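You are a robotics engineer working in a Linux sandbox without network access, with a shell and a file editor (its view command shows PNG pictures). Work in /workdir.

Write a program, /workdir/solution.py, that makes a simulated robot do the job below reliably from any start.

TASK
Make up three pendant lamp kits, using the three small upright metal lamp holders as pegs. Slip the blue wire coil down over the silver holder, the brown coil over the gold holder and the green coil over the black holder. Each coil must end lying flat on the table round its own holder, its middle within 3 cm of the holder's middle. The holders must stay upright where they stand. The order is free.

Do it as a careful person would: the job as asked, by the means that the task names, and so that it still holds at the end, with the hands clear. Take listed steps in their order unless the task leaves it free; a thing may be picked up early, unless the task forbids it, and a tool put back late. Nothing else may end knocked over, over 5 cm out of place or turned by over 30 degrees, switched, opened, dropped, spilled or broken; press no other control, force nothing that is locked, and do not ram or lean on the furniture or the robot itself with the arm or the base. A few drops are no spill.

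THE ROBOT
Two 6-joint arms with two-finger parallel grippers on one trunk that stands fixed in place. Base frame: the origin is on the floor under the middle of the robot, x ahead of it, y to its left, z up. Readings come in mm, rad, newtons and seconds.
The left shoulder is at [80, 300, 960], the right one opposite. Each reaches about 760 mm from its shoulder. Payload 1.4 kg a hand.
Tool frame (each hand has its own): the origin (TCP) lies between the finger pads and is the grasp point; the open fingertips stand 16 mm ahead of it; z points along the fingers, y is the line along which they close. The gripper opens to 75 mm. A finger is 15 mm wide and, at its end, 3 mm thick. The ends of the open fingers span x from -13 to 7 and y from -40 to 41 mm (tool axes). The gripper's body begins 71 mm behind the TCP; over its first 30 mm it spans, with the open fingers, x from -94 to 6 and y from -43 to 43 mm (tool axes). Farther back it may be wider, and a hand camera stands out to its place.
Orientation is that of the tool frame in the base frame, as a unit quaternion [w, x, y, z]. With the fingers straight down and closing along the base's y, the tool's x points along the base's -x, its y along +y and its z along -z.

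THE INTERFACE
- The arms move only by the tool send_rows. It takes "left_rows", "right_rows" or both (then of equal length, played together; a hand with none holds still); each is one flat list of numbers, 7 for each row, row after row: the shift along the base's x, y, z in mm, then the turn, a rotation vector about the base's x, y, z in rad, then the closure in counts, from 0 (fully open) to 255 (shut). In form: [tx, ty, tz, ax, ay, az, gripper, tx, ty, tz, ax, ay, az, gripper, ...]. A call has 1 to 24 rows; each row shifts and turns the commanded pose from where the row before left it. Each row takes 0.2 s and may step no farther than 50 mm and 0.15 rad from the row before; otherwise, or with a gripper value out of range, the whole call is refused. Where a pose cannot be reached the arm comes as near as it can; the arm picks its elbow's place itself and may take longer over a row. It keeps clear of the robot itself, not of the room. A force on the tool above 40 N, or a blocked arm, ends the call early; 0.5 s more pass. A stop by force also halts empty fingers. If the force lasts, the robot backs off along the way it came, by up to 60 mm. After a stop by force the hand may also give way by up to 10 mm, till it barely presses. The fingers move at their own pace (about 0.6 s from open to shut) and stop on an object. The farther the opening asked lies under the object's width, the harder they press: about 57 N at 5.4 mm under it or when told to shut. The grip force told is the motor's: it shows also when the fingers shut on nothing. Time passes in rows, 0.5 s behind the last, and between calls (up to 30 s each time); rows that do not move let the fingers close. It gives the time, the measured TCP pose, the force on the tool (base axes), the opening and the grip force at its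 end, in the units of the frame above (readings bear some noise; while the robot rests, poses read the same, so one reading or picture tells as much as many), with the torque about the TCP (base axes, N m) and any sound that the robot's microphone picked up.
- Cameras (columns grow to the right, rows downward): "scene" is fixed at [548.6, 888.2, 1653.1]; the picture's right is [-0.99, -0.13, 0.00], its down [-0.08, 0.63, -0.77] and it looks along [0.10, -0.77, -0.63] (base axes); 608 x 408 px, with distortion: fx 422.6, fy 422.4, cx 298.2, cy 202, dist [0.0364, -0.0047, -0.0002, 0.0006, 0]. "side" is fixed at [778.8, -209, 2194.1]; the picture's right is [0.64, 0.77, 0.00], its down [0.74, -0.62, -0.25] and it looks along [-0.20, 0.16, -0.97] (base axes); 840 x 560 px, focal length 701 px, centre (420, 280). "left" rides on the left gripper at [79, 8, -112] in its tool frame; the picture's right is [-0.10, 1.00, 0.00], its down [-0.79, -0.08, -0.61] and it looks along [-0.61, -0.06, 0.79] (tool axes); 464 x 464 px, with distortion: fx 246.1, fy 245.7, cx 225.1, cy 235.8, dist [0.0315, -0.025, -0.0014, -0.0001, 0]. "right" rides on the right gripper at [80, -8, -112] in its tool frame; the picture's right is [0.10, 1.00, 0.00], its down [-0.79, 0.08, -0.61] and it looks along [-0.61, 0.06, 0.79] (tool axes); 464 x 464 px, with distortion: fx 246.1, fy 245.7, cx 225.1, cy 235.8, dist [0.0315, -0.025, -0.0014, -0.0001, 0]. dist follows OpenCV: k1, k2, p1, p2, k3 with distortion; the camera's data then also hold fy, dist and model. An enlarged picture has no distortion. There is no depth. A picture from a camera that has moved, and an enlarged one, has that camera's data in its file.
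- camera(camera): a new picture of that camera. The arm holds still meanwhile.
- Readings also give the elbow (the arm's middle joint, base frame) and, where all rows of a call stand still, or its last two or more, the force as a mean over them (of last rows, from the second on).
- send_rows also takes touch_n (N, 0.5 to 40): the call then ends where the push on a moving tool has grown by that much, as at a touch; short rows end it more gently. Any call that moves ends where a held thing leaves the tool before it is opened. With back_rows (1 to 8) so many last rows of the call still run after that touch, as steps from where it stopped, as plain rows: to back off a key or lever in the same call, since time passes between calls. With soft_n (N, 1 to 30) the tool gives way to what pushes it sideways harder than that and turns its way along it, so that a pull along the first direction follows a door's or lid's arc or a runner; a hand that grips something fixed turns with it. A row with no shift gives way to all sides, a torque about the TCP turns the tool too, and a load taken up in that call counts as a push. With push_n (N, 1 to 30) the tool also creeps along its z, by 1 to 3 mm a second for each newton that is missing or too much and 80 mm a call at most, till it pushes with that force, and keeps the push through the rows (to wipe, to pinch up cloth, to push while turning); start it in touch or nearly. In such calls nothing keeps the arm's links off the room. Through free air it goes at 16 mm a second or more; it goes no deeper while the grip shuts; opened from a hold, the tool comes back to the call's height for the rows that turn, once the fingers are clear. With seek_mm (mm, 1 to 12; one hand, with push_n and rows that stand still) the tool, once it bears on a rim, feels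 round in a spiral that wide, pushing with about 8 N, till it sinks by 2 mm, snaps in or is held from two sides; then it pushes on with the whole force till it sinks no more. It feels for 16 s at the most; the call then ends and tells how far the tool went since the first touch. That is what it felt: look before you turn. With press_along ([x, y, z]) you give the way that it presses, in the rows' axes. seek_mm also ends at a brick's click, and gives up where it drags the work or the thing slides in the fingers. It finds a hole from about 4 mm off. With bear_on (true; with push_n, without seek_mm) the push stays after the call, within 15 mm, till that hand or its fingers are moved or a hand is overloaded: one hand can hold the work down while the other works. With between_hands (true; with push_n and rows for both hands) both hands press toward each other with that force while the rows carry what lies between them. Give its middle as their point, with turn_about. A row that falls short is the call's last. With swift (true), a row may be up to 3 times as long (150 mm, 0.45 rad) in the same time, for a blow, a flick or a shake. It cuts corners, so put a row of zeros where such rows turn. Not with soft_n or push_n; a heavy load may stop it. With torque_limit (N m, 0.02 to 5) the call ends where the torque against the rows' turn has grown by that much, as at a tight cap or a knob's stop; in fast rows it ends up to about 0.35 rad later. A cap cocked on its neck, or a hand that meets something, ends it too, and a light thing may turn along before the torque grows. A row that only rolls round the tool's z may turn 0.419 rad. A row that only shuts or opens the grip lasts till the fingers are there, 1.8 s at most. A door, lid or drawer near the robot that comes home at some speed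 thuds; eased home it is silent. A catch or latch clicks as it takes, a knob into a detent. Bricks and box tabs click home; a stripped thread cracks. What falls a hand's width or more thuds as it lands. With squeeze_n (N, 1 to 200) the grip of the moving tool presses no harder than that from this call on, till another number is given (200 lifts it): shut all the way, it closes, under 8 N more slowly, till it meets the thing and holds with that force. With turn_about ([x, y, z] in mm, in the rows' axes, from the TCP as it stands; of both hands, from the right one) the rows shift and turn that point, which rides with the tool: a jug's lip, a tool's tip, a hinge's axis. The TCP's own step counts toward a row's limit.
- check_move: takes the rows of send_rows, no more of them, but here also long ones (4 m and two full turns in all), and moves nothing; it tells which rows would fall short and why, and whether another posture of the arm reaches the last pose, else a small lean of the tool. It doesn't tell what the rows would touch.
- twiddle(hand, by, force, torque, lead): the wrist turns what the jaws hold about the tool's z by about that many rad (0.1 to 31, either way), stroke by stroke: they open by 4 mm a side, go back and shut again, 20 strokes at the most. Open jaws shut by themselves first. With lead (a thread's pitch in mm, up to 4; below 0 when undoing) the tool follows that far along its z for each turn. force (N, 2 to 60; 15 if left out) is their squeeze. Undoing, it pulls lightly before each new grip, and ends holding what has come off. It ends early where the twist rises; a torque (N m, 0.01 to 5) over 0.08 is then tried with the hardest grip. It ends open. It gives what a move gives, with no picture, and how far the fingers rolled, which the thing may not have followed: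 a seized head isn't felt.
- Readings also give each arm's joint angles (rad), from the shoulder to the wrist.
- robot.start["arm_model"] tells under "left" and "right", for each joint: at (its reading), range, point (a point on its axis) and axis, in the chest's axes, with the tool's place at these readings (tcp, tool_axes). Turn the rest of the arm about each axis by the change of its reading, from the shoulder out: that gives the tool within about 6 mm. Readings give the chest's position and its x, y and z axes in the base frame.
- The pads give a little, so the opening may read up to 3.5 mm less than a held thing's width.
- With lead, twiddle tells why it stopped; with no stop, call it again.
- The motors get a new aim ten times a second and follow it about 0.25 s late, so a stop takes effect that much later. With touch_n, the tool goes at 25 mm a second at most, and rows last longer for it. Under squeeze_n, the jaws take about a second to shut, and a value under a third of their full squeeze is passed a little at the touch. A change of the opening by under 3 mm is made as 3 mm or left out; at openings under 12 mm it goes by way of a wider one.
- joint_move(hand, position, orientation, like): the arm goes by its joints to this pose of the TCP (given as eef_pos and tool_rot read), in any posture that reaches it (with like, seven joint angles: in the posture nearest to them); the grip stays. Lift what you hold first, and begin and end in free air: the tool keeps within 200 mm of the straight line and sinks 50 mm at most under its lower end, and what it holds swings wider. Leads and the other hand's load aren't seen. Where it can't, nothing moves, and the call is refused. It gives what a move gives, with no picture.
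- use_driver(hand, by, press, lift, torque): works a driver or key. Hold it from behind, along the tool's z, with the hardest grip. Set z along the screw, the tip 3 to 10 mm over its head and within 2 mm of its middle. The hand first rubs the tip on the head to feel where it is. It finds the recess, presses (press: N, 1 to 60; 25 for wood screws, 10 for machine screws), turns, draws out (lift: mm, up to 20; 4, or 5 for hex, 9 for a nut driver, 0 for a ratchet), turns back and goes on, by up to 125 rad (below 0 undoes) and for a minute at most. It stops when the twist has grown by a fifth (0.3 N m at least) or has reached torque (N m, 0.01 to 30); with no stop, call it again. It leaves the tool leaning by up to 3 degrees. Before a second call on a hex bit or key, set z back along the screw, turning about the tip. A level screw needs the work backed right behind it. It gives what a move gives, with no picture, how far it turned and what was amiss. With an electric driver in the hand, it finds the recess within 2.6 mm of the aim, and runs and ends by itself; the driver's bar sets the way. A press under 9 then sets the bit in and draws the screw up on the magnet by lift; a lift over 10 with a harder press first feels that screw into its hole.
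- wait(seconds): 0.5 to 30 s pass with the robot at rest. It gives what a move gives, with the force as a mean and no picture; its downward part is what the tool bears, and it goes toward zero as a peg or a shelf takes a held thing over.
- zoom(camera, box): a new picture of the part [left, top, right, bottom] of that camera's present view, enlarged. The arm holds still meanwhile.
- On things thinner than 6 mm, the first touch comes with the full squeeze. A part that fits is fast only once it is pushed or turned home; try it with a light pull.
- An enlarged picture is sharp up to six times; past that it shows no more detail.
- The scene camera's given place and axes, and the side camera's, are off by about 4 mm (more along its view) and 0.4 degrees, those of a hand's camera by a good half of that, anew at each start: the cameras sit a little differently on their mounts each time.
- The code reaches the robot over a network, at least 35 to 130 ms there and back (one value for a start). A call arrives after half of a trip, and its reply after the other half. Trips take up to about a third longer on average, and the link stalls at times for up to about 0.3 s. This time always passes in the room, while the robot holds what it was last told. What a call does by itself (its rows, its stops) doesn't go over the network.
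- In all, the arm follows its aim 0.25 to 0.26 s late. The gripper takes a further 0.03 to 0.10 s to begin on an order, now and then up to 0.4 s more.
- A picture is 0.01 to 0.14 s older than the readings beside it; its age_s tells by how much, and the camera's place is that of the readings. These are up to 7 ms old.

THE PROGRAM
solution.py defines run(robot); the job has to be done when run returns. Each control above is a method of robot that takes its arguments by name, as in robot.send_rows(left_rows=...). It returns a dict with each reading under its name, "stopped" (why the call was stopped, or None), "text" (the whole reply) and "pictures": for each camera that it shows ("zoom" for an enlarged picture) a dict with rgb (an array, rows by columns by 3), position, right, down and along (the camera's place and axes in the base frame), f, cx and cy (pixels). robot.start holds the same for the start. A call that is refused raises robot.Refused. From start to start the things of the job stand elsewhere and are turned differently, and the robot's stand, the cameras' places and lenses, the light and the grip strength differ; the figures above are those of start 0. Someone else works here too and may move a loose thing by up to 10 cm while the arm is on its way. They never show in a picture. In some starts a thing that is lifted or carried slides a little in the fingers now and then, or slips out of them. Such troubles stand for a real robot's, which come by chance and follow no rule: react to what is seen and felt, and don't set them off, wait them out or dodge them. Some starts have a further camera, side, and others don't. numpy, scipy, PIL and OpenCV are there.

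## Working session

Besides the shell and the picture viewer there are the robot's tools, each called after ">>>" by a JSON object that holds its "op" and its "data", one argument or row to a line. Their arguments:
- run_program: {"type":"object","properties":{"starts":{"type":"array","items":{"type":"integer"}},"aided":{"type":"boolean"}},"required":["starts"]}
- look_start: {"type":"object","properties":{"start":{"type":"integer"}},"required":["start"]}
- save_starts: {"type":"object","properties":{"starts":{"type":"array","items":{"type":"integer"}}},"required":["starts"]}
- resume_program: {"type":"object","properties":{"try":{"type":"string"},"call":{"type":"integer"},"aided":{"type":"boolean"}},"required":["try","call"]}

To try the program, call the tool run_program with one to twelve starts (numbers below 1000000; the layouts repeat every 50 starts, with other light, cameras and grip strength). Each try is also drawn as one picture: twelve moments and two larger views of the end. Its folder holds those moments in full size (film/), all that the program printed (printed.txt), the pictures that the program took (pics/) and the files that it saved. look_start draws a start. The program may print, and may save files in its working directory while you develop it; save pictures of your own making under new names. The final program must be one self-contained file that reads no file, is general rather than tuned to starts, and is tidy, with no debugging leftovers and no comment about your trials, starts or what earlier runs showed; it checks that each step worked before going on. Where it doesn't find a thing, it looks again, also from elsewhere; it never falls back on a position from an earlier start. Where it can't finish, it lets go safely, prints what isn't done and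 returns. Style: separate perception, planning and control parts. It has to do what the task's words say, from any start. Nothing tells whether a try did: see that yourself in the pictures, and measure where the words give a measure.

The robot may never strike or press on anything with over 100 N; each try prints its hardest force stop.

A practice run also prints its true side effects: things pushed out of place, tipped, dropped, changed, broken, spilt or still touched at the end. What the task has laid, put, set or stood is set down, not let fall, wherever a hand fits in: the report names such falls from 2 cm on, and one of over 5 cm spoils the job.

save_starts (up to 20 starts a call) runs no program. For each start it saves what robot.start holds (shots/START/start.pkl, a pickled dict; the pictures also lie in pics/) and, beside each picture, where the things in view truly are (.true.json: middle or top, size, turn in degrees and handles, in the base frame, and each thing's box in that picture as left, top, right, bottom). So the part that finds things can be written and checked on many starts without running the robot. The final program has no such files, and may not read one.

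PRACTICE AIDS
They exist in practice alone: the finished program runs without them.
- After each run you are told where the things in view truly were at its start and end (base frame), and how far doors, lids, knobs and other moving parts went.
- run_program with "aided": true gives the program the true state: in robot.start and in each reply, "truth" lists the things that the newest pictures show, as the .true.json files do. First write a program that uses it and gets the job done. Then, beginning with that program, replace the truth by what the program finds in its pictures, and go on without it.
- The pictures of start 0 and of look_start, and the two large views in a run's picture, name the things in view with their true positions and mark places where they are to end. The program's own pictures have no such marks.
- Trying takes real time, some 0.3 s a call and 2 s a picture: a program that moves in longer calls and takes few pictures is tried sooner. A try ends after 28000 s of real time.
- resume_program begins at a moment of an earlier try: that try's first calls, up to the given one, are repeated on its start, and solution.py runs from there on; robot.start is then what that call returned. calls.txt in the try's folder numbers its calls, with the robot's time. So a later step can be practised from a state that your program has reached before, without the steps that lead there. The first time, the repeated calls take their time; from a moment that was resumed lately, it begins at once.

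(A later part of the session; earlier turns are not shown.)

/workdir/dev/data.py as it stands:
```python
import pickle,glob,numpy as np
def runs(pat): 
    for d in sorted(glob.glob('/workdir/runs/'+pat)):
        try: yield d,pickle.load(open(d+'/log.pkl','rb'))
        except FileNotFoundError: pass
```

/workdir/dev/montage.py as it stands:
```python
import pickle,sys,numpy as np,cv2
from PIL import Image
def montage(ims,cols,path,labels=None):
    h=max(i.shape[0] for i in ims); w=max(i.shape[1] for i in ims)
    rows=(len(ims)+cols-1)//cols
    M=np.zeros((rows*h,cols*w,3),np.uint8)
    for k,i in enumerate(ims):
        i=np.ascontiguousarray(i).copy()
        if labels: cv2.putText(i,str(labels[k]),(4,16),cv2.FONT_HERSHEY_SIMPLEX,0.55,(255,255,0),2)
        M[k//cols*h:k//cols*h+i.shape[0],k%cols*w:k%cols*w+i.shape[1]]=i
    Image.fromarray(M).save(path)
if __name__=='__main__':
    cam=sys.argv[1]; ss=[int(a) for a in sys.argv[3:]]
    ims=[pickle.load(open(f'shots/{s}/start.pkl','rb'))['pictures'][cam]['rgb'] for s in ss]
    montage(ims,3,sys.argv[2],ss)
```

View /workdir/runs/006_start18/film.png

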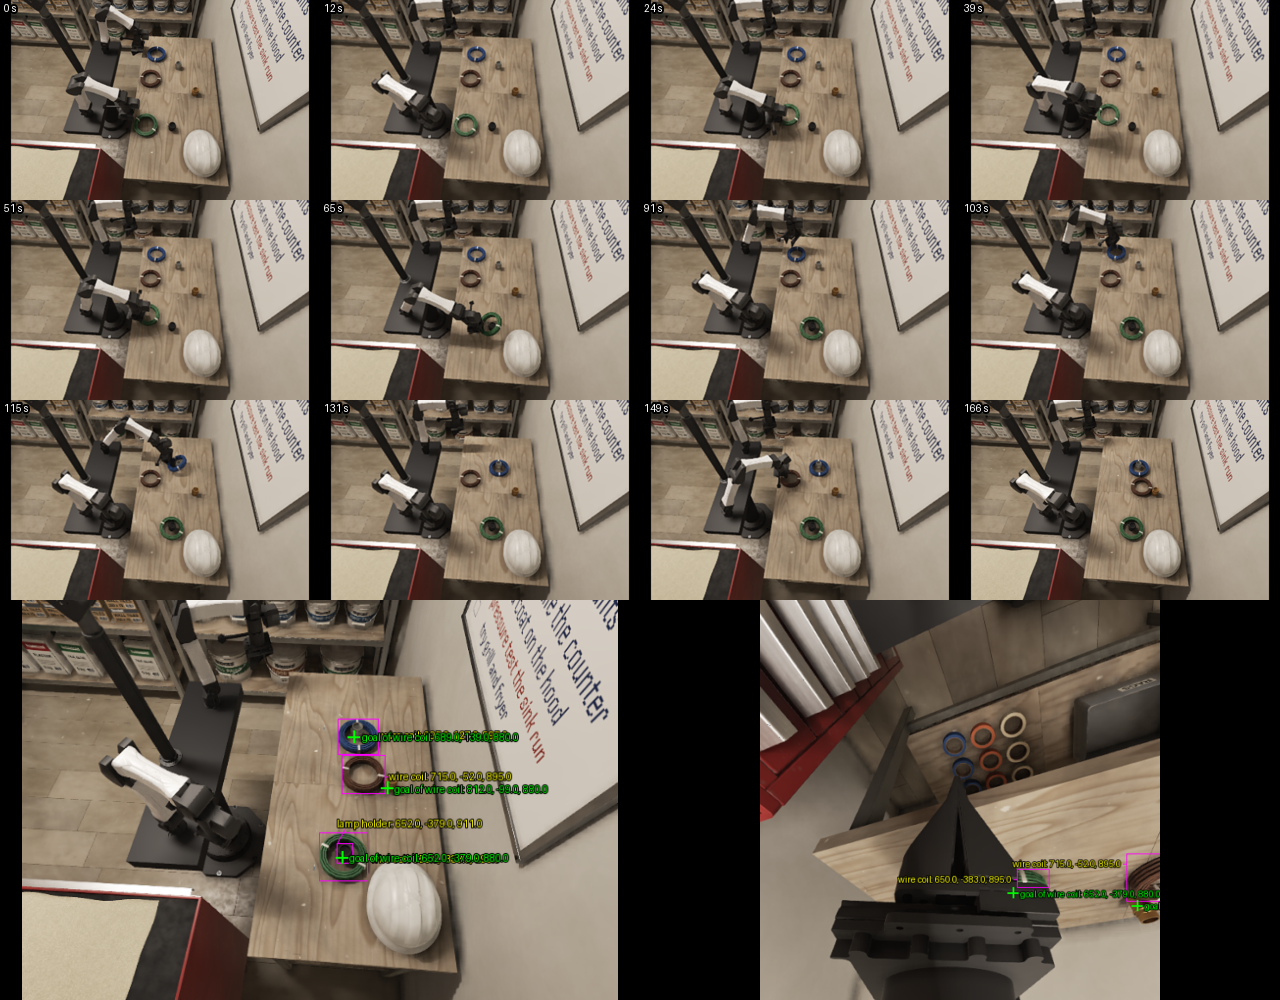

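```bash
cd /workdir/runs; du -sh 006*; cut -c1-230 006_start0/trace.txt | head -75; echo ......; grep -n "PICK brown" 006_start18/trace.txt; tail -32 006_start18/trace.txt | cut -c1-230
```

```text
64M	006_start0
56M	006_start18
[  1   1.4]     run 3 off [-1.3  0.3 -4.2] lag [ 0.1  0.4  0.7 -0.3  0.   0.1] trim [0. 0. 0. 0. 0. 0.]
[  2   3.2]     transit 6 off [3.  1.  0.1] lag [-0.4  0.5 -0.5 -0.2  0.3  0. ] trim [0. 0. 0. 0. 0. 0.]
[  3   4.4]     run 3 off [-0.5  0.4 -4.2] lag [ 0.1  0.7  0.4 -0.1  0.  -0.1] trim [0. 0. 0. 0. 0. 0.]
[  4   6.3]     transit 6 off [ 3.6  1.1 -0.4] lag [ 0.8  0.3 -0.2 -0.4 -0.  -0.1] trim [0. 0. 0. 0. 0. 0.]
[ 10   6.3] survey {'brown': array([486.9, -94.9]), 'green': array([ 507.5, -322.7]), 'blue': array([558.7, 102.2])} {'brown': array([613.2, -75.5]), 'blue': array([698. ,  97.2]), 'green': array([ 643. , -333.2])}
[ 10   6.3] PICK green right cost 0.7 heading -33 side -1 lean 8
[ 12  15.6]     transit 12 off [-2.2 -0.9  1. ] lag [-0.  -0.7  0.9 -0.4 -0.3  0.6] trim [0. 0. 0. 0. 0. 0.]
[ 13  15.6]       fit [208] sup 0.88 mis 11 [-2.5 -2.8  9.6] 4.1
[ 15  15.6]       fit [210, 179] sup 1.00 mis 23 [-1.3 -4.4  1. ] 0.1
[ 15  15.6] sight ring [ 507.6 -321.9  894.5] tilt 0 h 0 err [ 0.6  0.1 -0.5] dt 0 holder [ 643.  -333.2] RELERR [ 0.6 -0.7] shift [-2.2  0.2 -4.5] skew [1.1 4.  0. ]
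[ 16  19.1]     take 1 off [ 0.6 -0.9 -5.5] lag [-0.2  1.1 -0.4  0.3  0.1  0.2] trim [0. 0. 0. 0. 0. 0.]
[ 17  19.9]     take 1 off [0.7 0.6 1.2] lag [ 0.1  0.  -0.3  0.1 -0.   0.1] trim [ 0.2 -0.9  0.3 -0.2 -0.1 -0.1]
[ 18  22.0]     take 7 off [ 3.4  1.  10. ] lag [ 0.1 -1.2 -0.4  0.1  0.2 -0.4] trim [ 0.2 -0.9  0.3 -0.2 -0.1 -0.1]
[ 19  22.8]     take 1 off [-0.4 -0.3  0.6] lag [-0.1 -0.4  0.4 -0.2  0.2 -0.3] trim [ 0.1  0.1  0.7 -0.3 -0.2  0.2]
[ 20  22.8]       fit [187] sup 0.62 mis 7 [ 1.7  0.4 -0.4] 0.1
[ 22  26.1]     lift 6 off [ 3.   0.1 -0.3] lag [ 0.1  0.5 -0.6 -0.1 -0.3 -0. ] trim [0. 0. 0. 0. 0. 0.]
[ 23  26.1]       fit [217] sup 0.75 mis 6 [ 2.7 10.5  2.7] 3.1
[ 25  26.1]       fit [247, 181] sup 0.92 mis 18 [-1.4  0.7 -0.5] 1.7
[ 25  26.1]       holder 608 black 0.89 [0.5 0. ]
[ 25  26.1]       holder 840 black 0.89 [0.5 0. ]
[ 25  26.1] track ring [ 512.  -310.5  922.8] tilt 3 h 25 err [-0.   0.5 -0.2] dt -0 holder [ 643.5 -333.2] RELERR [-0.5 -0.3] shift [-5.2  0.6 -4.5] skew [-0.5  4.7 -0.1] grip [11.4  0.  15.9] -0.02 gap 23.4
[ 26  31.8]     approach 18 off [ 3.8  1.9 13.6] lag [ 0.2 -1.4 -0.1 -0.9 -0.1  0.3] trim [0. 0. 0. 0. 0. 0.]
[ 27  32.6]     approach 1 off [1.7 0.8 3.1] lag [ 0.1 -0.2 -0.2 -0.2 -0.2 -0. ] trim [-0.2  1.1  0.1  0.7  0.1 -0.2]
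[ 28  32.6]       fit [217] sup 0.75 mis 9 [ 0.3  1.9 -1.1] 1.0
[ 30  32.6]       fit [202, 203] sup 1.00 mis 22 [ 1.6 -0.8 -8. ] 1.5
[ 30  32.6]       holder 608 gold 0.58 [0.  0.5]
[ 30  32.6]       holder 840 None
[ 30  32.6] track ring [ 587.4 -319.3  958.2] tilt 32 h 27 err [0.4 0.7 0.2] dt -0 holder [ 643.5 -332.7] RELERR [-0.1 -0.6] shift [ -4.4  -0.1 -11.1] skew [0.1 6.1 0.1] grip [12.  -0.  17.7] -0.03 gap 22.4
[ 30  32.6] hook heading -3 tilt 32 depth 74
[ 31  35.2]     hook_on 4 off [ 0.1 -0.4  4.6] lag [-0.  -0.5 -0.1  0.1 -0.   0.2] trim [-0.2  1.1  0.1  0.7  0.1 -0.2]
[ 32  36.0]     hook_on 1 off [ 0.5 -0.4  1.2] lag [ 0.   0.1 -0.3  0.3 -0.2  0. ] trim [-0.1  1.5  0.2  0.6  0.1 -0.4]
[ 33  36.0]       fit [219] sup 0.83 mis 9 [ 0.5 -0.3 -0.3] 0.6
[ 35  36.0]       fit [243, 238] sup 0.96 mis 22 [-0.9 -0.4  0.2] 0.7
[ 35  36.0]       holder 608 None
[ 35  36.0]       holder 840 black 0.62 [-1.5 -0.5]
[ 35  36.0] track ring [ 628.1 -332.9  960.7] tilt 33 h 28 err [ 0.1  0.1 -0.3] dt -0 holder [ 642.  -333.2] RELERR [ 1.1 -0.6] shift [ -5.1  -0.4 -11.3] skew [-0.3  5.7 -0.2] grip [11.8  0.  18.3] -0.04 gap 22.4
[ 36  39.1]     lower 6 off [ 2.3 -0.5  7. ] lag [-0.1 -0.2 -1.1  1.  -0.  -0.4] trim [-0.1  1.5  0.2  0.6  0.1 -0.4]
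[ 37  40.5]     lower 4 off [ 1.6 -0.7  3.6] lag [-0.1  0.  -0.8  0.7 -0.1 -0.4] trim [-0.1  1.5  0.2  0.6  0.1 -0.4]
[ 38  40.5]       fit [207] sup 0.83 mis 11 [ 0.8 -0.3  0.3] 0.7
[ 40  40.5]       fit [230, 203] sup 0.83 mis 22 [-0.3  0.4  3.3] 1.2
[ 40  40.5]       holder 608 black 0.58 [1.5 0. ]
[ 40  40.5]       holder 840 black 0.80 [1.5 0. ]
[ 40  40.5] track* ring [ 628.5 -332.6  934.7] tilt 33 h 2 err [ 0.5  0.4 -0.3] dt -0 holder [ 643.5 -333.2] RELERR [ 0.  -0.4] shift [ -4.9   0.  -11.1] skew [-1.   4.9 -0.6] grip [11. -0. 18.] -0.03 gap 22.4
[ 43  51.0]     let_go 7 off [-0.4  0.3 -9.6] lag [ 0.1  0.7  0.7 -0.6 -0.1  0.1] trim [0. 0. 0. 0. 0. 0.]
[ 45  57.2]     transit 25 off [ 0.7 -0.7  0.3] lag [ 0.1  0.2 -0.2  0.  -0.2 -0.2] trim [0. 0. 0. 0. 0. 0.]
[ 47  57.2]       holder 608 black 0.80 [-0.5  0. ]
[ 47  57.2]       holder 840 silver 0.84 [ 0. -1.]
[ 47  57.2]       fit [213, 215] sup 0.96 mis 27 [ 0.1 -0.2  0.7] 0.1
[ 47  57.2] review green ring [ 654.6 -336.   894.5] tilt 0 h 0 err [ 0.6  0.  -0.5] dt 0 holder [ 643.3 -333.7] RELERR [ 0.4 -0.2] seated True
[ 47  57.2] PICK brown right cost 0.6 heading 36 side -1 lean 0
[ 49  66.1]     transit 21 off [-2.3 -2.8  2.4] lag [-0.3 -0.7  0.5  0.3  0.4  0. ] trim [0. 0. 0. 0. 0. 0.]
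[ 50  66.1]       fit [235] sup 0.83 mis 13 [ 0.6  1.7 -3.7] 1.6
[ 52  66.1]       fit [241, 210] sup 1.00 mis 47 [-3.4 -5.6 -0.4] 0.0
[ 52  66.1] sight ring [488.1 -94.7 894.5] tilt 0 h 0 err [ 1.1  0.3 -0.5] dt 0 holder [613.2 -75.5] RELERR [ 0.9 -0.3] shift [ 3.8 -8.8 -6.9] skew [-0.3  6.2 -0.6]
[ 53  70.2]     take 2 off [ 1.3 -0.4 -1.8] lag [-0.5  0.6 -0.7  0.4  0.8 -0.4] trim [0. 0. 0. 0. 0. 0.]
[ 54  72.2]     take 7 off [0.9 0.1 6. ] lag [-0.2 -0.6 -0.5  0.6  0.4 -0.3] trim [0. 0. 0. 0. 0. 0.]
[ 55  73.0]     take 1 off [ 0.7 -0.6  1. ] lag [-0.2 -0.3  0.2 -0.2  0.1 -0.3] trim [ 0.2  0.5  0.4 -0.5 -0.3  0.2]
[ 56  73.0]       fit [243] sup 0.83 mis 14 [4.  0.9 0.4] 1.2
[ 58  77.1]     lift 6 off [ 3.3  0.5 -0.9] lag [-0.1  0.4 -0.3 -0.5 -0.2 -0.2] trim [0. 0. 0. 0. 0. 0.]
[ 59  77.1]       fit [201] sup 0.83 mis 12 [-9.9  6.9  2.9] 1.4
[ 61  77.1]       fit [244, 211] sup 0.83 mis 44 [-1.1  2.3 -3. ] 1.1
[ 61  77.1]       holder 608 gold 0.83 [0. 0.]
[ 61  77.1]       holder 840 gold 0.69 [-0.5 -1. ]
[ 61  77.1] track ring [480.4 -85.  919.9] tilt 2 h 22 err [ 1.4  0.  -1.1] dt 0 holder [613.  -75.9] RELERR [ 1.4 -0.1] shift [ -1.2  -7.4 -12.2] skew [-0.5  3.9 -0.6] grip [12.9  0.  13.4] -0.0 gap 27.6
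[ 62  83.0]     approach 18 off [ 1.6  3.5 14.1] lag [ 0.2 -1.6  0.1 -0.7  0.1 -0.7] trim [0. 0. 0. 0. 0. 0.]
[ 63  83.8]     approach 1 off [1.2 1.2 5.2] lag [ 0.  -0.3 -0.6  0.3  0.1  0.2] trim [-0.2  1.2 -0.   0.5 -0.1  0.5]
[ 64  84.6]     approach 1 off [1.1 0.6 3. ] lag [ 0.   0.  -0.7  0.5  0.   0.2] trim [-0.2  1.5  0.4  0.3 -0.1  0.3]
[ 65  84.6]       fit [245] sup 0.75 mis 12 [-0.2 -0.   0.3] 0.4
[ 67  84.6]       fit [209, 233] sup 0.96 mis 25 [ 1.3  5.4 -5.7] 0.9
[ 67  84.6]       holder 608 gold 0.75 [0.  0.5]
[ 67  84.6]       holder 840 None
[ 67  84.6] track ring [ 562.9 -100.6  961.3] tilt 31 h 30 err [ 0.9  0.4 -0.7] dt -1 holder [613.  -75.4] RELERR [ 0.9 -0.2] shift [ -0.3  -2.2 -17.2] skew [-0.5  4.7 -0.4] grip [12.9  0.  13. ] -0.0 gap 27.6
[ 67  84.6] hook heading 22 tilt 32 depth 74
[ 68  87.8]     hook_on 4 off [ 2.  -3.7 -0.2] lag [-0.6 -0.1  0.4 -0.5  0.4 -0.3] trim [-0.2  1.5  0.4  0.3 -0.1  0.3]
[ 69  88.6]     hook_on 1 off [-0.  -0.8  0.5] lag [-0.1 -0.  -0.1  0.3  0.1 -0.1] trim [ 0.2  1.6  0.1  0.7 -0.4  0.6]
......
110:[ 99 132.5] PICK brown right cost 4.3 heading -4 side -1 lean 24
[ 95 125.6]     let_go 7 off [  0.    0.9 -10.7] lag [ 0.1  0.9  0.4 -0.3 -0.1  0.2] trim [0. 0. 0. 0. 0. 0.]
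[ 97 132.5]     transit 28 off [ 0.7 -1.   0.8] lag [-0.7  0.2 -0.4  0.3  0.5 -0.4] trim [0. 0. 0. 0. 0. 0.]
[ 99 132.5]       holder 608 silver 0.74 [0. 0.]
[ 99 132.5]       holder 840 silver 0.77 [0. 0.]
[ 99 132.5]       fit [193, 228] sup 1.00 mis 27 [ 0.3 -4.4  1.2] 0.0
[ 99 132.5] review blue ring [695.  124.4 894.5] tilt 0 h 0 err [-0.  -2.6 -0.5] dt 0 holder [689.3 136.8] RELERR [-0.3 -0.3] seated True
[ 99 132.5] PICK brown right cost 4.3 heading -4 side -1 lean 24
[102 142.2]     transit 14 off [ 2.3 -2.9  2.8] lag [-0.4 -0.2 -0.3  0.2 -0.2 -0.1] trim [0. 0. 0. 0. 0. 0.]
[103 142.2]       fit [243] sup 1.00 mis 13 [-4.9 -7.8  5.9] 3.9
[105 142.2]       fit [188, 218] sup 0.96 mis 23 [ 0.5  8.6 -0.6] 0.0
[105 142.2] sight ring [477.2   8.3 894.5] tilt 0 h 0 err [ 1.2 -2.7 -0.5] dt 0 holder [ 812.2 -101.3] RELERR [ 0.9 -0.5] shift [ 1.3 -2.  -2.9] skew [-0.3  1.   0.1]
[106 146.0]     take 1 off [ 3.  -0.8 -6.9] lag [ 0.   1.9 -1.7  1.1 -0.8 -0.1] trim [0. 0. 0. 0. 0. 0.]
[107 146.8]     take 1 off [ 0.5 -0.2  0.8] lag [-0.1 -0.4  0.5 -0.5  0.1 -0.2] trim [-0.  -1.5  1.3 -0.9  0.7  0.1]
[108 148.9]     take 7 off [-0.3  0.6 11.6] lag [-0.2 -2.1  1.2 -0.8  0.8 -0.3] trim [-0.  -1.5  1.3 -0.9  0.7  0.1]
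[109 149.7]     take 1 off [-2.4 -0.4  0.8] lag [-0.  -0.7  1.1 -0.5  0.5 -0.2] trim [ 0.1  0.2  0.4 -0.2  0.1  0.3]
[110 149.7]       fit [197] sup 0.54 mis 8 [-2.8  0.8  2.6] 1.9
[112 153.8]     lift 6 off [ 1.8  0.3 -1.7] lag [-0.1  0.2  0.1 -0.5  0.  -0.1] trim [0. 0. 0. 0. 0. 0.]
[113 153.8]       fit [236] sup 0.75 mis 13 [-1.1 -0.6 -0.3] 0.4
[115 153.8]       fit [236, 223] sup 0.96 mis 24 [-2.  -0.  -1.4] 0.4
[115 153.8]       holder 608 gold 0.80 [0.  0.5]
[115 153.8]       holder 840 gold 0.89 [ 0.  -0.5]
[115 153.8] track ring [475.8   7.9 917.3] tilt 0 h 22 err [ 0.8 -3.1 -1.7] dt 0 holder [ 812.2 -101.3] RELERR [ 0.5 -0.8] shift [ 2.1 -2.8 -6.3] skew [1.4 1.6 0.1] grip [15.6 -0.  14.3] -0.02 gap 29.3
[116 159.7] STOP/SOUND stopped in row 18 (right hand): the held thing left the tool; the commanded pose is now the measured one []
[116 159.7] follow SETBACK the right arm stopped: stopped in row 18 (right hand): the held thing left the tool; the commanded pose is now the measured one
[116 159.7] approach SETBACK the right arm stopped: stopped in row 18 (right hand): the held thing left the tool; the commanded pose is now the measured one
[117 161.7]     let_go 7 off [  1.4   1.3 -12.1] lag [ 0.2  1.   0.6 -0.5 -0.4  0.1] trim [0. 0. 0. 0. 0. 0.]
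[118 166.0]     transit 17 off [ 2.8  0.6 -1.4] lag [ 0.1  0.2  0.1 -0.6  0.5 -0.5] trim [0. 0. 0. 0. 0. 0.]
[120 166.0]       holder 608 gold 0.81 [0.  0.5]
[120 166.0]       holder 840 gold 0.90 [ 0.  -0.5]
[120 166.0]       fit [213, 217] sup 1.00 mis 28 [2.7 5.8 0.6] 0.0
[120 166.0] review brown ring [715.6 -55.2 894.5] tilt 0 h 0 err [ 0.6 -3.2 -0.5] dt 0 holder [ 812.2 -101.4] RELERR [ 0.4 -0.8] seated False
[120 166.0] cpu 34
```

```bash
cd /workdir/dev; cat > pics.py <<'E'
import sys
from lib import *
def load(d):
    import glob
    d=sorted(glob.glob('/workdir/runs/'+d))[-1]
    L=pickle.load(open(d+'/log.pkl','rb'))
    return L
def unpack(p): return {**p,'rgb':cv2.imdecode(p['rgb'],1)}
if __name__=='__main__':
    # pics.py size cols run:idx,idx ...
    size,cols=int(sys.argv[1]),int(sys.argv[2]); ims=[];lab=[]
    for a in sys.argv[3:]:
        d,ii=a.split(':'); L=load(d)
        idx=[j for i in ii.split(',') for j in (range(int(i.split('-')[0]),int(i.split('-')[1])+1) if '-' in i else [int(i)])]
        for i in idx:
            for k,p in L[i]['reply'].get('pictures',{}).items():
                im=unpack(p)['rgb']; s=size/max(im.shape[:2]); ims.append(cv2.resize(im,None,fx=s,fy=s,interpolation=cv2.INTER_AREA)); lab.append(f"{d[-3:]} {i} {L[i]['tag']}")
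    montage(ims,cols,'v.png',lab)
E
python3 pics.py 400 4 006_start18:110,113,119 006_start0:20,23,28,33,38,56,59,65,70
```

```text
(no output)
```

View /workdir/dev/v.png

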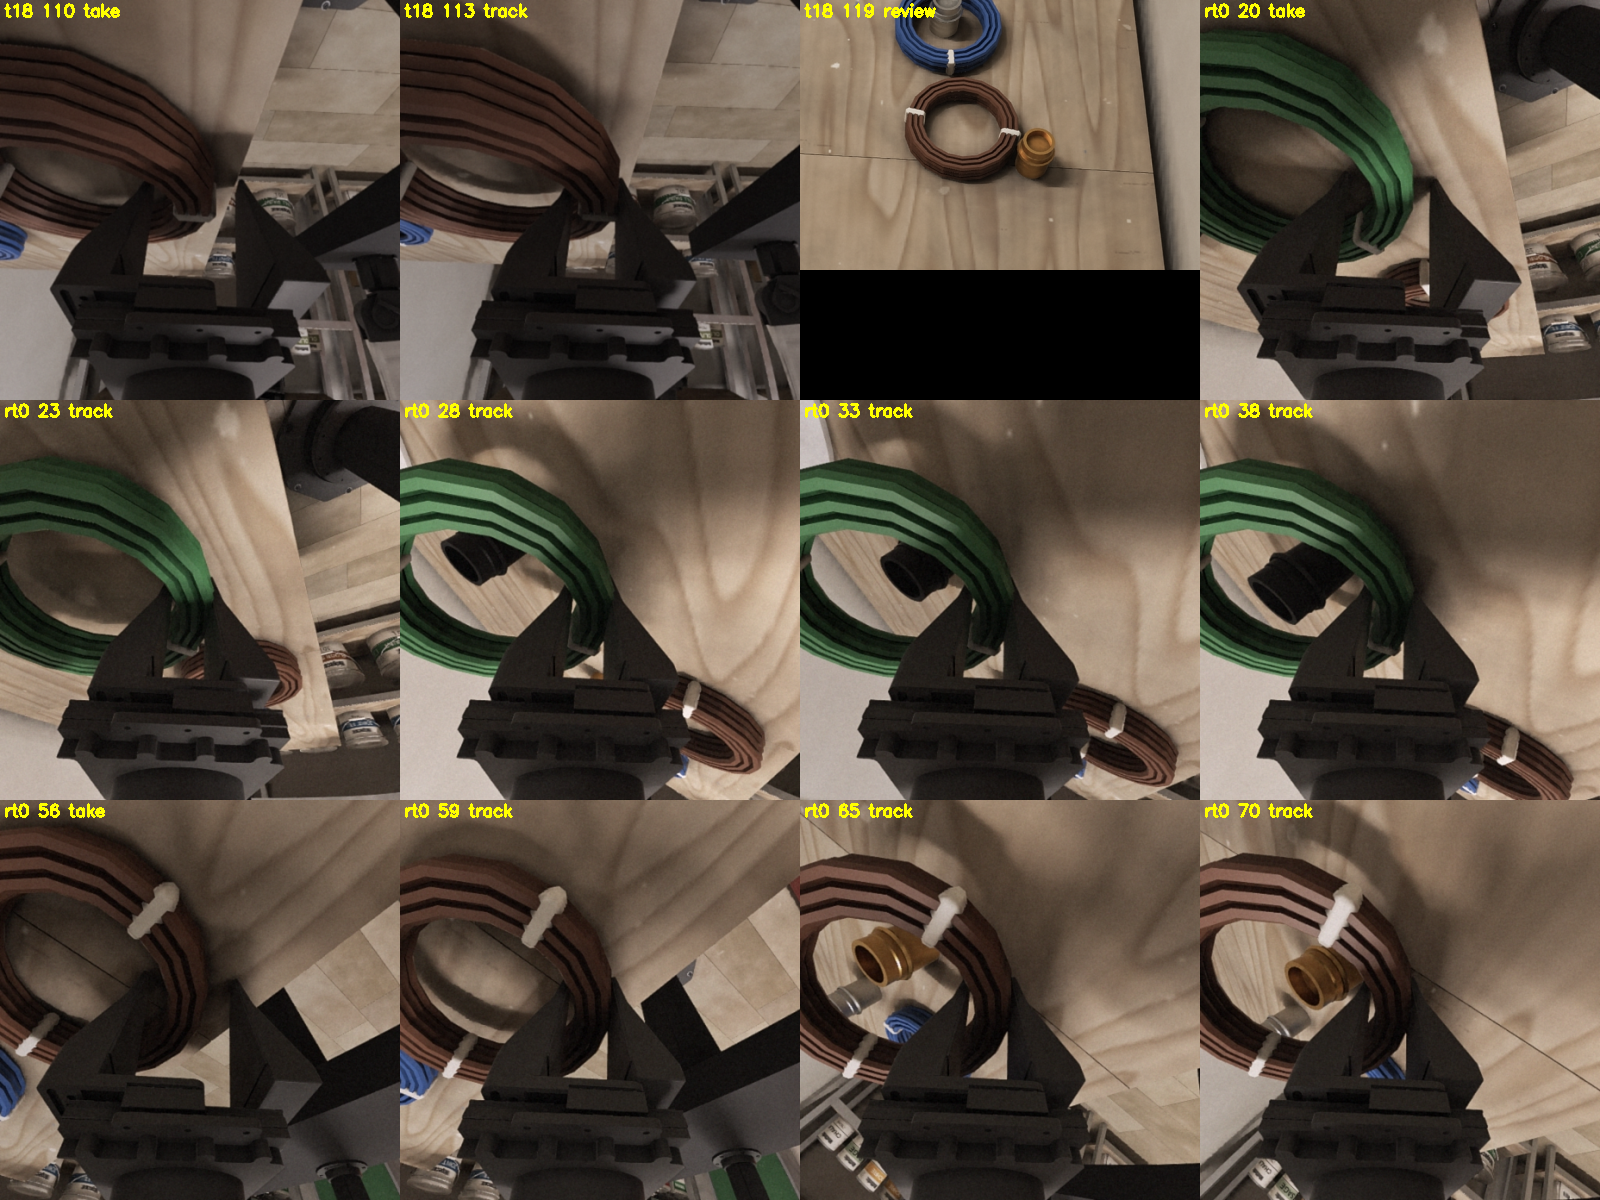

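>>> {"op": "run_program", "data": {
  "starts": [1,2,3,5,6,8,10,13,19],
  "aided": true
}}

```text
start 1: the program ran to its end; ended at 176 s after 133 calls; force stops 0; side effects: none; picture: runs/007_start1/film.png
truly, at the start (base frame, mm): wire coil middle [508.0, 239.0, 895.0], turned 0.0 degrees; store table top [680.0, -100.0, 880.0], turned -90.0 degrees; wire coil middle [564.0, 26.0, 895.0], turned -147.0 degrees; wire coil middle [505.0, -320.0, 895.0], turned -21.0 degrees; lamp holder middle [627.0, 225.0, 911.0], turned -180.0 degrees; lamp holder middle [681.0, -362.0, 911.0], turned -180.0 degrees
truly, at the end (base frame, mm): wire coil middle [631.0, 224.0, 895.0], turned -21.0 degrees; store table top [680.0, -100.0, 880.0], turned -90.0 degrees; wire coil middle [727.0, -114.0, 895.0], turned -123.0 degrees; wire coil middle [686.0, -359.0, 895.0], turned 1.0 degrees; lamp holder middle [627.0, 225.0, 911.0], turned -180.0 degrees

start 2: the program ran to its end; ended at 161 s after 130 calls; force stops 0; side effects: none; picture: runs/007_start2/film.png
truly, at the start (base frame, mm): wire coil middle [464.0, 222.0, 895.0], turned -93.0 degrees; store table top [630.0, -50.0, 880.0], turned -90.0 degrees; wire coil middle [488.0, -32.0, 895.0], turned -167.0 degrees; wire coil middle [477.0, -256.0, 895.0], turned 73.0 degrees; lamp holder middle [626.0, -379.0, 911.0], turned -180.0 degrees; lamp holder middle [722.0, 321.0, 911.0], turned -180.0 degrees
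truly, at the end (base frame, mm): wire coil middle [732.0, 316.0, 895.0], turned -95.0 degrees; store table top [630.0, -50.0, 880.0], turned -90.0 degrees; wire coil middle [740.0, 24.0, 895.0], turned -140.0 degrees; wire coil middle [627.0, -372.0, 900.0], turned 71.0 degrees; lamp holder middle [626.0, -379.0, 911.0], turned -180.0 degrees

start 3: the program ran to its end; ended at 47 s after 41 calls; force stops 1, the hardest at 40 N; side effects: none; picture: runs/007_start3/film.png
truly, at the start (base frame, mm): wire coil middle [521.0, 274.0, 895.0], turned 60.0 degrees; store table top [680.0, -100.0, 880.0], turned -90.0 degrees; wire coil middle [467.0, -84.0, 895.0], turned 99.0 degrees; wire coil middle [452.0, -311.0, 895.0], turned -19.0 degrees; lamp holder middle [627.0, -77.0, 911.0], turned -180.0 degrees; lamp holder middle [749.0, 253.0, 911.0], turned -180.0 degrees
truly, at the end (base frame, mm): wire coil middle [521.0, 274.0, 895.0], turned 60.0 degrees; store table top [680.0, -100.0, 880.0], turned -90.0 degrees; wire coil middle [467.0, -84.0, 895.0], turned 99.0 degrees; wire coil middle [762.0, -271.0, 895.0], turned -23.0 degrees; lamp holder middle [767.0, -271.0, 911.0], turned -180.0 degrees; lamp holder middle [627.0, -77.0, 911.0], turned -180.0 degrees; hard hat middle [840.0, -520.0, 950.0], turned -180.0 degrees
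CRASH n.py", line 984, in _send
    raise Setback(f"the {self.name} arm stopped: {reply['stopped']}")
<run_path>.Setback: the right arm stopped: stopped in row 5 (right hand): the force on the tool passed its limit at 40 N (the readings are from after the stop); the commanded pose is now the measured one

start 5: the program ran to its end; ended at 188 s after 134 calls; force stops 0; side effects: none; picture: runs/007_start5/film.png
truly, at the start (base frame, mm): wire coil middle [463.0, 214.0, 895.0], turned 104.0 degrees; store table top [630.0, -50.0, 880.0], turned -90.0 degrees; wire coil middle [442.0, 3.0, 895.0], turned -87.0 degrees; wire coil middle [465.0, -282.0, 895.0], turned 89.0 degrees; lamp holder middle [620.0, -366.0, 911.0], turned -180.0 degrees; lamp holder middle [673.0, 212.0, 911.0], turned -180.0 degrees; lamp holder middle [580.0, 33.0, 911.0], turned -180.0 degrees
truly, at the end (base frame, mm): wire coil middle [687.0, 210.0, 895.0], turned 99.0 degrees; store table top [630.0, -50.0, 880.0], turned -90.0 degrees; wire coil middle [592.0, 29.0, 895.0], turned -77.0 degrees; wire coil middle [620.0, -366.0, 895.0], turned 107.0 degrees; lamp holder middle [620.0, -366.0, 911.0], turned -180.0 degrees

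start 6: the program ran to its end; ended at 191 s after 143 calls; force stops 0; side effects: none; picture: runs/007_start6/film.png
truly, at the start (base frame, mm): wire coil middle [479.0, 304.0, 895.0], turned -59.0 degrees; store table top [630.0, -50.0, 880.0], turned -90.0 degrees; wire coil middle [544.0, -50.0, 895.0], turned -163.0 degrees; wire coil middle [458.0, -296.0, 895.0], turned -85.0 degrees; lamp holder middle [690.0, 205.0, 911.0], turned -180.0 degrees
truly, at the end (base frame, mm): wire coil middle [696.0, 202.0, 895.0], turned -38.0 degrees; store table top [630.0, -50.0, 880.0], turned -90.0 degrees; wire coil middle [696.0, -20.0, 895.0], turned -137.0 degrees; wire coil middle [769.0, -269.0, 901.0], turned -104.0 degrees

start 8: the program ran to its end; ended at 162 s after 124 calls; force stops 0; side effects: none; picture: runs/007_start8/film.png
truly, at the start (base frame, mm): wire coil middle [540.0, 209.0, 895.0], turned 177.0 degrees; store table top [680.0, -50.0, 880.0], turned -90.0 degrees; wire coil middle [543.0, -26.0, 895.0], turned 0.0 degrees; wire coil middle [474.0, -243.0, 895.0], turned 53.0 degrees; lamp holder middle [710.0, -246.0, 911.0], turned -180.0 degrees; lamp holder middle [713.0, 242.0, 911.0], turned -180.0 degrees
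truly, at the end (base frame, mm): wire coil middle [716.0, 248.0, 895.0], turned 157.0 degrees; store table top [680.0, -50.0, 880.0], turned -90.0 degrees; wire coil middle [768.0, -42.0, 895.0], turned 9.0 degrees; wire coil middle [713.0, -227.0, 895.0], turned 85.0 degrees
The brown coil: the right arm stopped: stopped in row 1 (right hand): the arm was blocked; the commanded pose is now the measured one.

start 10: the program ran to its end; ended at 150 s after 118 calls; force stops 0; side effects: none; picture: runs/007_start10/film.png
truly, at the start (base frame, mm): wire coil middle [423.0, 232.0, 895.0], turned -58.0 degrees; store table top [630.0, -50.0, 880.0], turned -90.0 degrees; wire coil middle [485.0, -13.0, 895.0], turned 76.0 degrees; wire coil middle [421.0, -244.0, 895.0], turned 138.0 degrees; lamp holder middle [584.0, 319.0, 911.0], turned -180.0 degrees
truly, at the end (base frame, mm): wire coil middle [586.0, 306.0, 895.0], turned -72.0 degrees; store table top [630.0, -50.0, 880.0], turned -90.0 degrees; wire coil middle [715.0, -18.0, 895.0], turned 91.0 degrees; wire coil middle [758.0, -261.0, 895.0], turned 118.0 degrees; lamp holder middle [584.0, 319.0, 911.0], turned -180.0 degrees

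start 13: the program ran to its end; ended at 220 s after 160 calls; force stops 0; side effects: none; picture: runs/007_start13/film.png
truly, at the start (base frame, mm): wire coil middle [469.0, 215.0, 895.0], turned -80.0 degrees; store table top [630.0, -150.0, 880.0], turned -90.0 degrees; wire coil middle [398.0, -111.0, 895.0], turned -89.0 degrees; wire coil middle [448.0, -418.0, 895.0], turned 164.0 degrees; lamp holder middle [571.0, 74.0, 911.0], turned -180.0 degrees; lamp holder middle [727.0, -374.0, 911.0], turned -180.0 degrees
truly, at the end (base frame, mm): wire coil middle [574.0, 72.0, 895.0], turned -85.0 degrees; store table top [630.0, -150.0, 880.0], turned -90.0 degrees; wire coil middle [766.0, -84.0, 895.0], turned -64.0 degrees; wire coil middle [735.0, -366.0, 899.0], turned 152.0 degrees
The brown coil: there is no clear way to its holder with this grip.

start 19: the program ran to its end; ended at 187 s after 135 calls; force stops 0; side effects: none; picture: runs/007_start19/film.png
truly, at the start (base frame, mm): wire coil middle [441.0, 153.0, 895.0], turned 85.0 degrees; store table top [680.0, -100.0, 880.0], turned -90.0 degrees; wire coil middle [459.0, -63.0, 895.0], turned 24.0 degrees; wire coil middle [512.0, -273.0, 895.0], turned 168.0 degrees; lamp holder middle [592.0, 270.0, 911.0], turned -180.0 degrees; lamp holder middle [649.0, -372.0, 911.0], turned -180.0 degrees
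truly, at the end (base frame, mm): wire coil middle [598.0, 270.0, 895.0], turned 98.0 degrees; store table top [680.0, -100.0, 880.0], turned -90.0 degrees; wire coil middle [462.0, -68.0, 895.0], turned 21.0 degrees; wire coil middle [660.0, -377.0, 895.0], turned -179.0 degrees; lamp holder middle [592.0, 270.0, 911.0], turned -180.0 degrees; lamp holder middle [649.0, -372.0, 911.0], turned -180.0 degrees
The brown coil: there is no clear way to its holder with this grip.
Not done: the brown coil does not lie round the gold holder.
```

```bash
cd /workdir/runs; f(){ grep -v "      fit\|      holder" $1/trace.txt | cut -c1-215; }; f 007_start3 | tail -24 | head -13; echo ---8; f 007_start8 | grep -B9 -A7 "STOP"; echo ---13; f 007_start13 | grep -B4 "SETBACK"; echo ---19; f 007_start19 | grep -B4 -A5 SETBACK; grep -h review 007_start{2,6,13}/trace.txt | grep green; cd ../dev; python3 - <<'E'
from pics import *
ims=[]
for s in(2,6,13,3):
    L=load(f'007_start{s}')
    idx=[i for i,e in enumerate(L) if e['call']=='zoom' and e['tag']==('review' if s!=3 else 'track')]
    if s==3: idx=idx[-2:]
    else: idx=[i for i in idx if np.linalg.norm(L[i]['state']['coils']['green'][0][:2]-L[i]['state']['holders']['green'][:2])<40][:2]
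    ims+=[cv2.resize(unpack(L[i]['reply']['pictures']['zoom'])['rgb'],(500,336),interpolation=cv2.INTER_AREA) for i in idx]
    print(s,[o for e in L for o in e['reply'].get('truth',[]) if 'hat' in o['name']][:1])
montage(ims,4,'v.png')
E
```

```text
    ~~~~~~~~~~~~~~^^
  File "solution.py", line 1251, in g
    try: r=f(self,*a,**k)
           ~^^^^^^^^^^^^^
  File "solution.py", line 1013, in run
    self.make_kit(pick)
    ~~~~~~~~~~~~~^^^^^^
  File "solution.py", line 1032, in make_kit
    self.let_go(hand, colour)
    ~~~~~~~~~~~^^^^^^^^^^^^^^
  File "solution.py", line 1251, in g
    try: r=f(self,*a,**k)
           ~^^^^^^^^^^^^^
---8
[107 132.9] track ring [536.8 -19.5 917.3] tilt 0 h 22 err [ 0.8 -0.5 -1.7] dt 0 holder [778.  -37.1] RELERR [ 1.8 -1.4] shift [  4.   -9.9 -10.5] skew [-3.1  2.9 -0.3] grip [18.4  0.  15.8] 0.03 gap 22.9
[108 138.5]     approach 18 off [-4.8 -1.4  5.8] lag [-0.  -1.4  0.9  0.7  0.2  0.4] trim [0.  0.8 1.3 0.1 0.3 0.1]
[109 139.3]     approach 1 off [-1.1  0.2 -4.9] lag [ 0.   0.3  0.3 -0.   0.  -0.2] trim [ 0.1  1.9  0.5 -0.4  0.1 -0.2]
[110 140.1]     approach 1 off [-0.4  2.4 -0.7] lag [ 0.2  0.2 -0.2 -0.  -0.1 -0.1] trim [ 0.   1.7  0.3 -0.4  0.  -0.1]
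[113 140.1] track ring [708.5 -43.9 966.3] tilt 43 h 24 err [ 0.5  1.1 -0.7] dt 0 holder [778.  -36.8] RELERR [ 1.4 -0.1] shift [  5.8  -4.1 -17.7] skew [-2.8  3.6  0.2] grip [18.3  0.  15.7] 0.03 gap 22.9
[113 140.1] hook heading -4 tilt 44 depth 74
[114 143.8]     hook_on 5 off [2.2 0.8 7.4] lag [-0.1 -0.9  1.3 -1.8  0.4 -0.3] trim [ 0.   1.7  0.3 -0.4  0.  -0.1]
[115 144.6]     hook_on 1 off [ 0.1  0.1 -3.1] lag [-0.   0.8 -1.3  1.   0.2 -0.3] trim [ 0.1  2.5 -0.7  1.1 -0.3  0.2]
[116 145.4]     hook_on 1 off [ -0.2   0.  -13.1] lag [-0.1  1.4 -0.7  0.5  0.3  0.1] trim [ 0.1  1.8  0.3  0.2 -0.4  0.4]
[117 146.7] STOP/SOUND stopped in row 1 (right hand): the arm was blocked; the commanded pose is now the measured one []
[117 146.7] follow SETBACK the right arm stopped: stopped in row 1 (right hand): the arm was blocked; the commanded pose is now the measured one
[117 146.7] hook_on SETBACK the right arm stopped: stopped in row 1 (right hand): the arm was blocked; the commanded pose is now the measured one
[120 155.3]     let_go 7 off [10.8  4.   6. ] lag [-0.   1.5 -1.9 -2.4 -0.2 -0.4] trim [0. 0. 0. 0. 0. 0.]
[122 162.1]     transit 14 off [10.5  1.7 16.5] lag [ 4.4  1.5 -5.4  2.4 -4.   3.2] trim [0. 0. 0. 0. 0. 0.]
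[124 162.1] review brown ring [767.3 -41.9 894.5] tilt 0 h 0 err [-0.7  0.1 -0.5] dt 0 holder [778.5 -36.8] RELERR [-0.2 -1.1] seated True
[124 162.1] cpu 29
---13
[108 145.7]     take 7 off [1.4 0.3 5.7] lag [ 0.  -0.9 -0.3  0.3 -0.1  0.1] trim [ 0.2 -0.3  0.1 -0.2  0.3  0.3]
[109 146.5]     take 1 off [-0.4  0.3  1.3] lag [ 0.  -0.5  0.3 -0.2  0.1  0.2] trim [ 0.2  0.4  0.3 -0.4  0.4  0.3]
[112 150.0]     lift 6 off [0.5 0.4 0.6] lag [ 0.   0.1 -0.2  0.1 -0.   0.2] trim [0. 0. 0. 0. 0. 0.]
[115 150.0] track ring [ 398.  -116.1  922.3] tilt 3 h 24 err [ 0.   1.9 -0.7] dt 1 holder [761.4 -89.3] RELERR [-0.4 -2.8] shift [ 35.8  -1.6 -31.9] skew [-11.6 -10.5  -0.6] grip [ 48.6  -0.  -13.1] 0.11 gap 22.0
[115 150.0] approach SETBACK there is no clear way to its holder with this grip
---19
[120 160.0]     take 7 off [-0.6  0.4  9.6] lag [ 0.  -1.4 -0.1  0.5  0.1 -0.3] trim [-0.2 -0.8  0.5 -0.2 -0.1 -0.3]
[121 160.9]     take 1 off [-1.9 -0.5  0.5] lag [ 0.  -0.4  0.5 -0.1  0.1 -0. ] trim [-0.2  0.3  0.7 -0.6 -0.2 -0.1]
[124 165.0]     lift 6 off [ 2.1  1.9 -2.4] lag [ 0.   0.8 -0.6 -0.2  0.1 -0. ] trim [0. 0. 0. 0. 0. 0.]
[127 165.0] track ring [456.4 -70.3 914.3] tilt 3 h 16 err [-0.6 -2.3 -1.7] dt 0 holder [ 817.1 -121. ] RELERR [-0.7 -0.3] shift [ 33.8  -4.9 -39.4] skew [ -6.  -14.4  -0.6] grip [ 49.9  -0.  -20.4] 0.26 gap 27.0
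[127 165.0] approach SETBACK there is no clear way to its holder with this grip
[128 167.9]     lower 4 off [ 0.2  1.5 10.9] lag [ 0.1 -0.7 -1.3  1.6  0.2  0. ] trim [0. 0. 0. 0. 0. 0.]
[129 169.4]     lower 4 off [ 1.  -0.7  0.7] lag [ 0.  -0.2  0.1 -0.2 -0.5 -0. ] trim [0. 0. 0. 0. 0. 0.]
[131 177.4]     let_go 7 off [-0.5 -2.3 -7.2] lag [-0.3  0.5  0.8 -0.4  0.  -0.2] trim [0. 0. 0. 0. 0. 0.]
[133 186.2]     transit 37 off [ 58.7 -26.1 -20.6] lag [  0.4   0.6  -0.6 -15.2   0.4   0.4] trim [0. 0. 0. 0. 0. 0.]
[135 186.2] review brown ring [461.1 -69.7 894.5] tilt 0 h 0 err [-0.9 -1.7 -0.5] dt 0 holder [ 816.9 -121.1] RELERR [-0.7  0.4] seated False
[ 84 103.2] review green ring [ 625.8 -374.3  894.5] tilt 0 h 0 err [-1.2 -2.3 -5.5] dt -3 holder [ 623.2 -382.5] RELERR [1.7 1.2] seated True
[ 99 134.4] review green ring [ 771.8 -268.7  894.5] tilt 0 h 0 err [ 2.8  0.3 -6.5] dt -4 holder [ 764.9 -258.2] RELERR [1.9 0.4] seated True
[ 64  81.5] review green ring [ 738.9 -361.   894.5] tilt 0 h 0 err [ 3.9  5.  -4.5] dt -3 holder [ 728.2 -369.8] RELERR [2.7 0.8] seated True
2 [{'name': 'hard hat', 'centre': [790.0, -470.0, 950.0], 'size': [225.0, 286.0, 140.0], 'yaw': -180.0, 'tilt': 0, 'foot_top_z': [880.0, 1020.0]}]
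6 [{'name': 'hard hat', 'centre': [790.0, -470.0, 950.0], 'size': [225.0, 286.0, 140.0], 'yaw': -180.0, 'tilt': 0, 'foot_top_z': [880.0, 1020.0]}]
13 [{'name': 'hard hat', 'centre': [790.0, -570.0, 950.0], 'size': [225.0, 286.0, 140.0], 'yaw': -180.0, 'tilt': 0, 'foot_top_z': [880.0, 1020.0]}]
3 [{'name': 'hard hat', 'centre': [840.0, -520.0, 950.0], 'size': [225.0, 286.0, 140.0], 'yaw': -180.0, 'tilt': 0, 'foot_top_z': [880.0, 1020.0]}]
```

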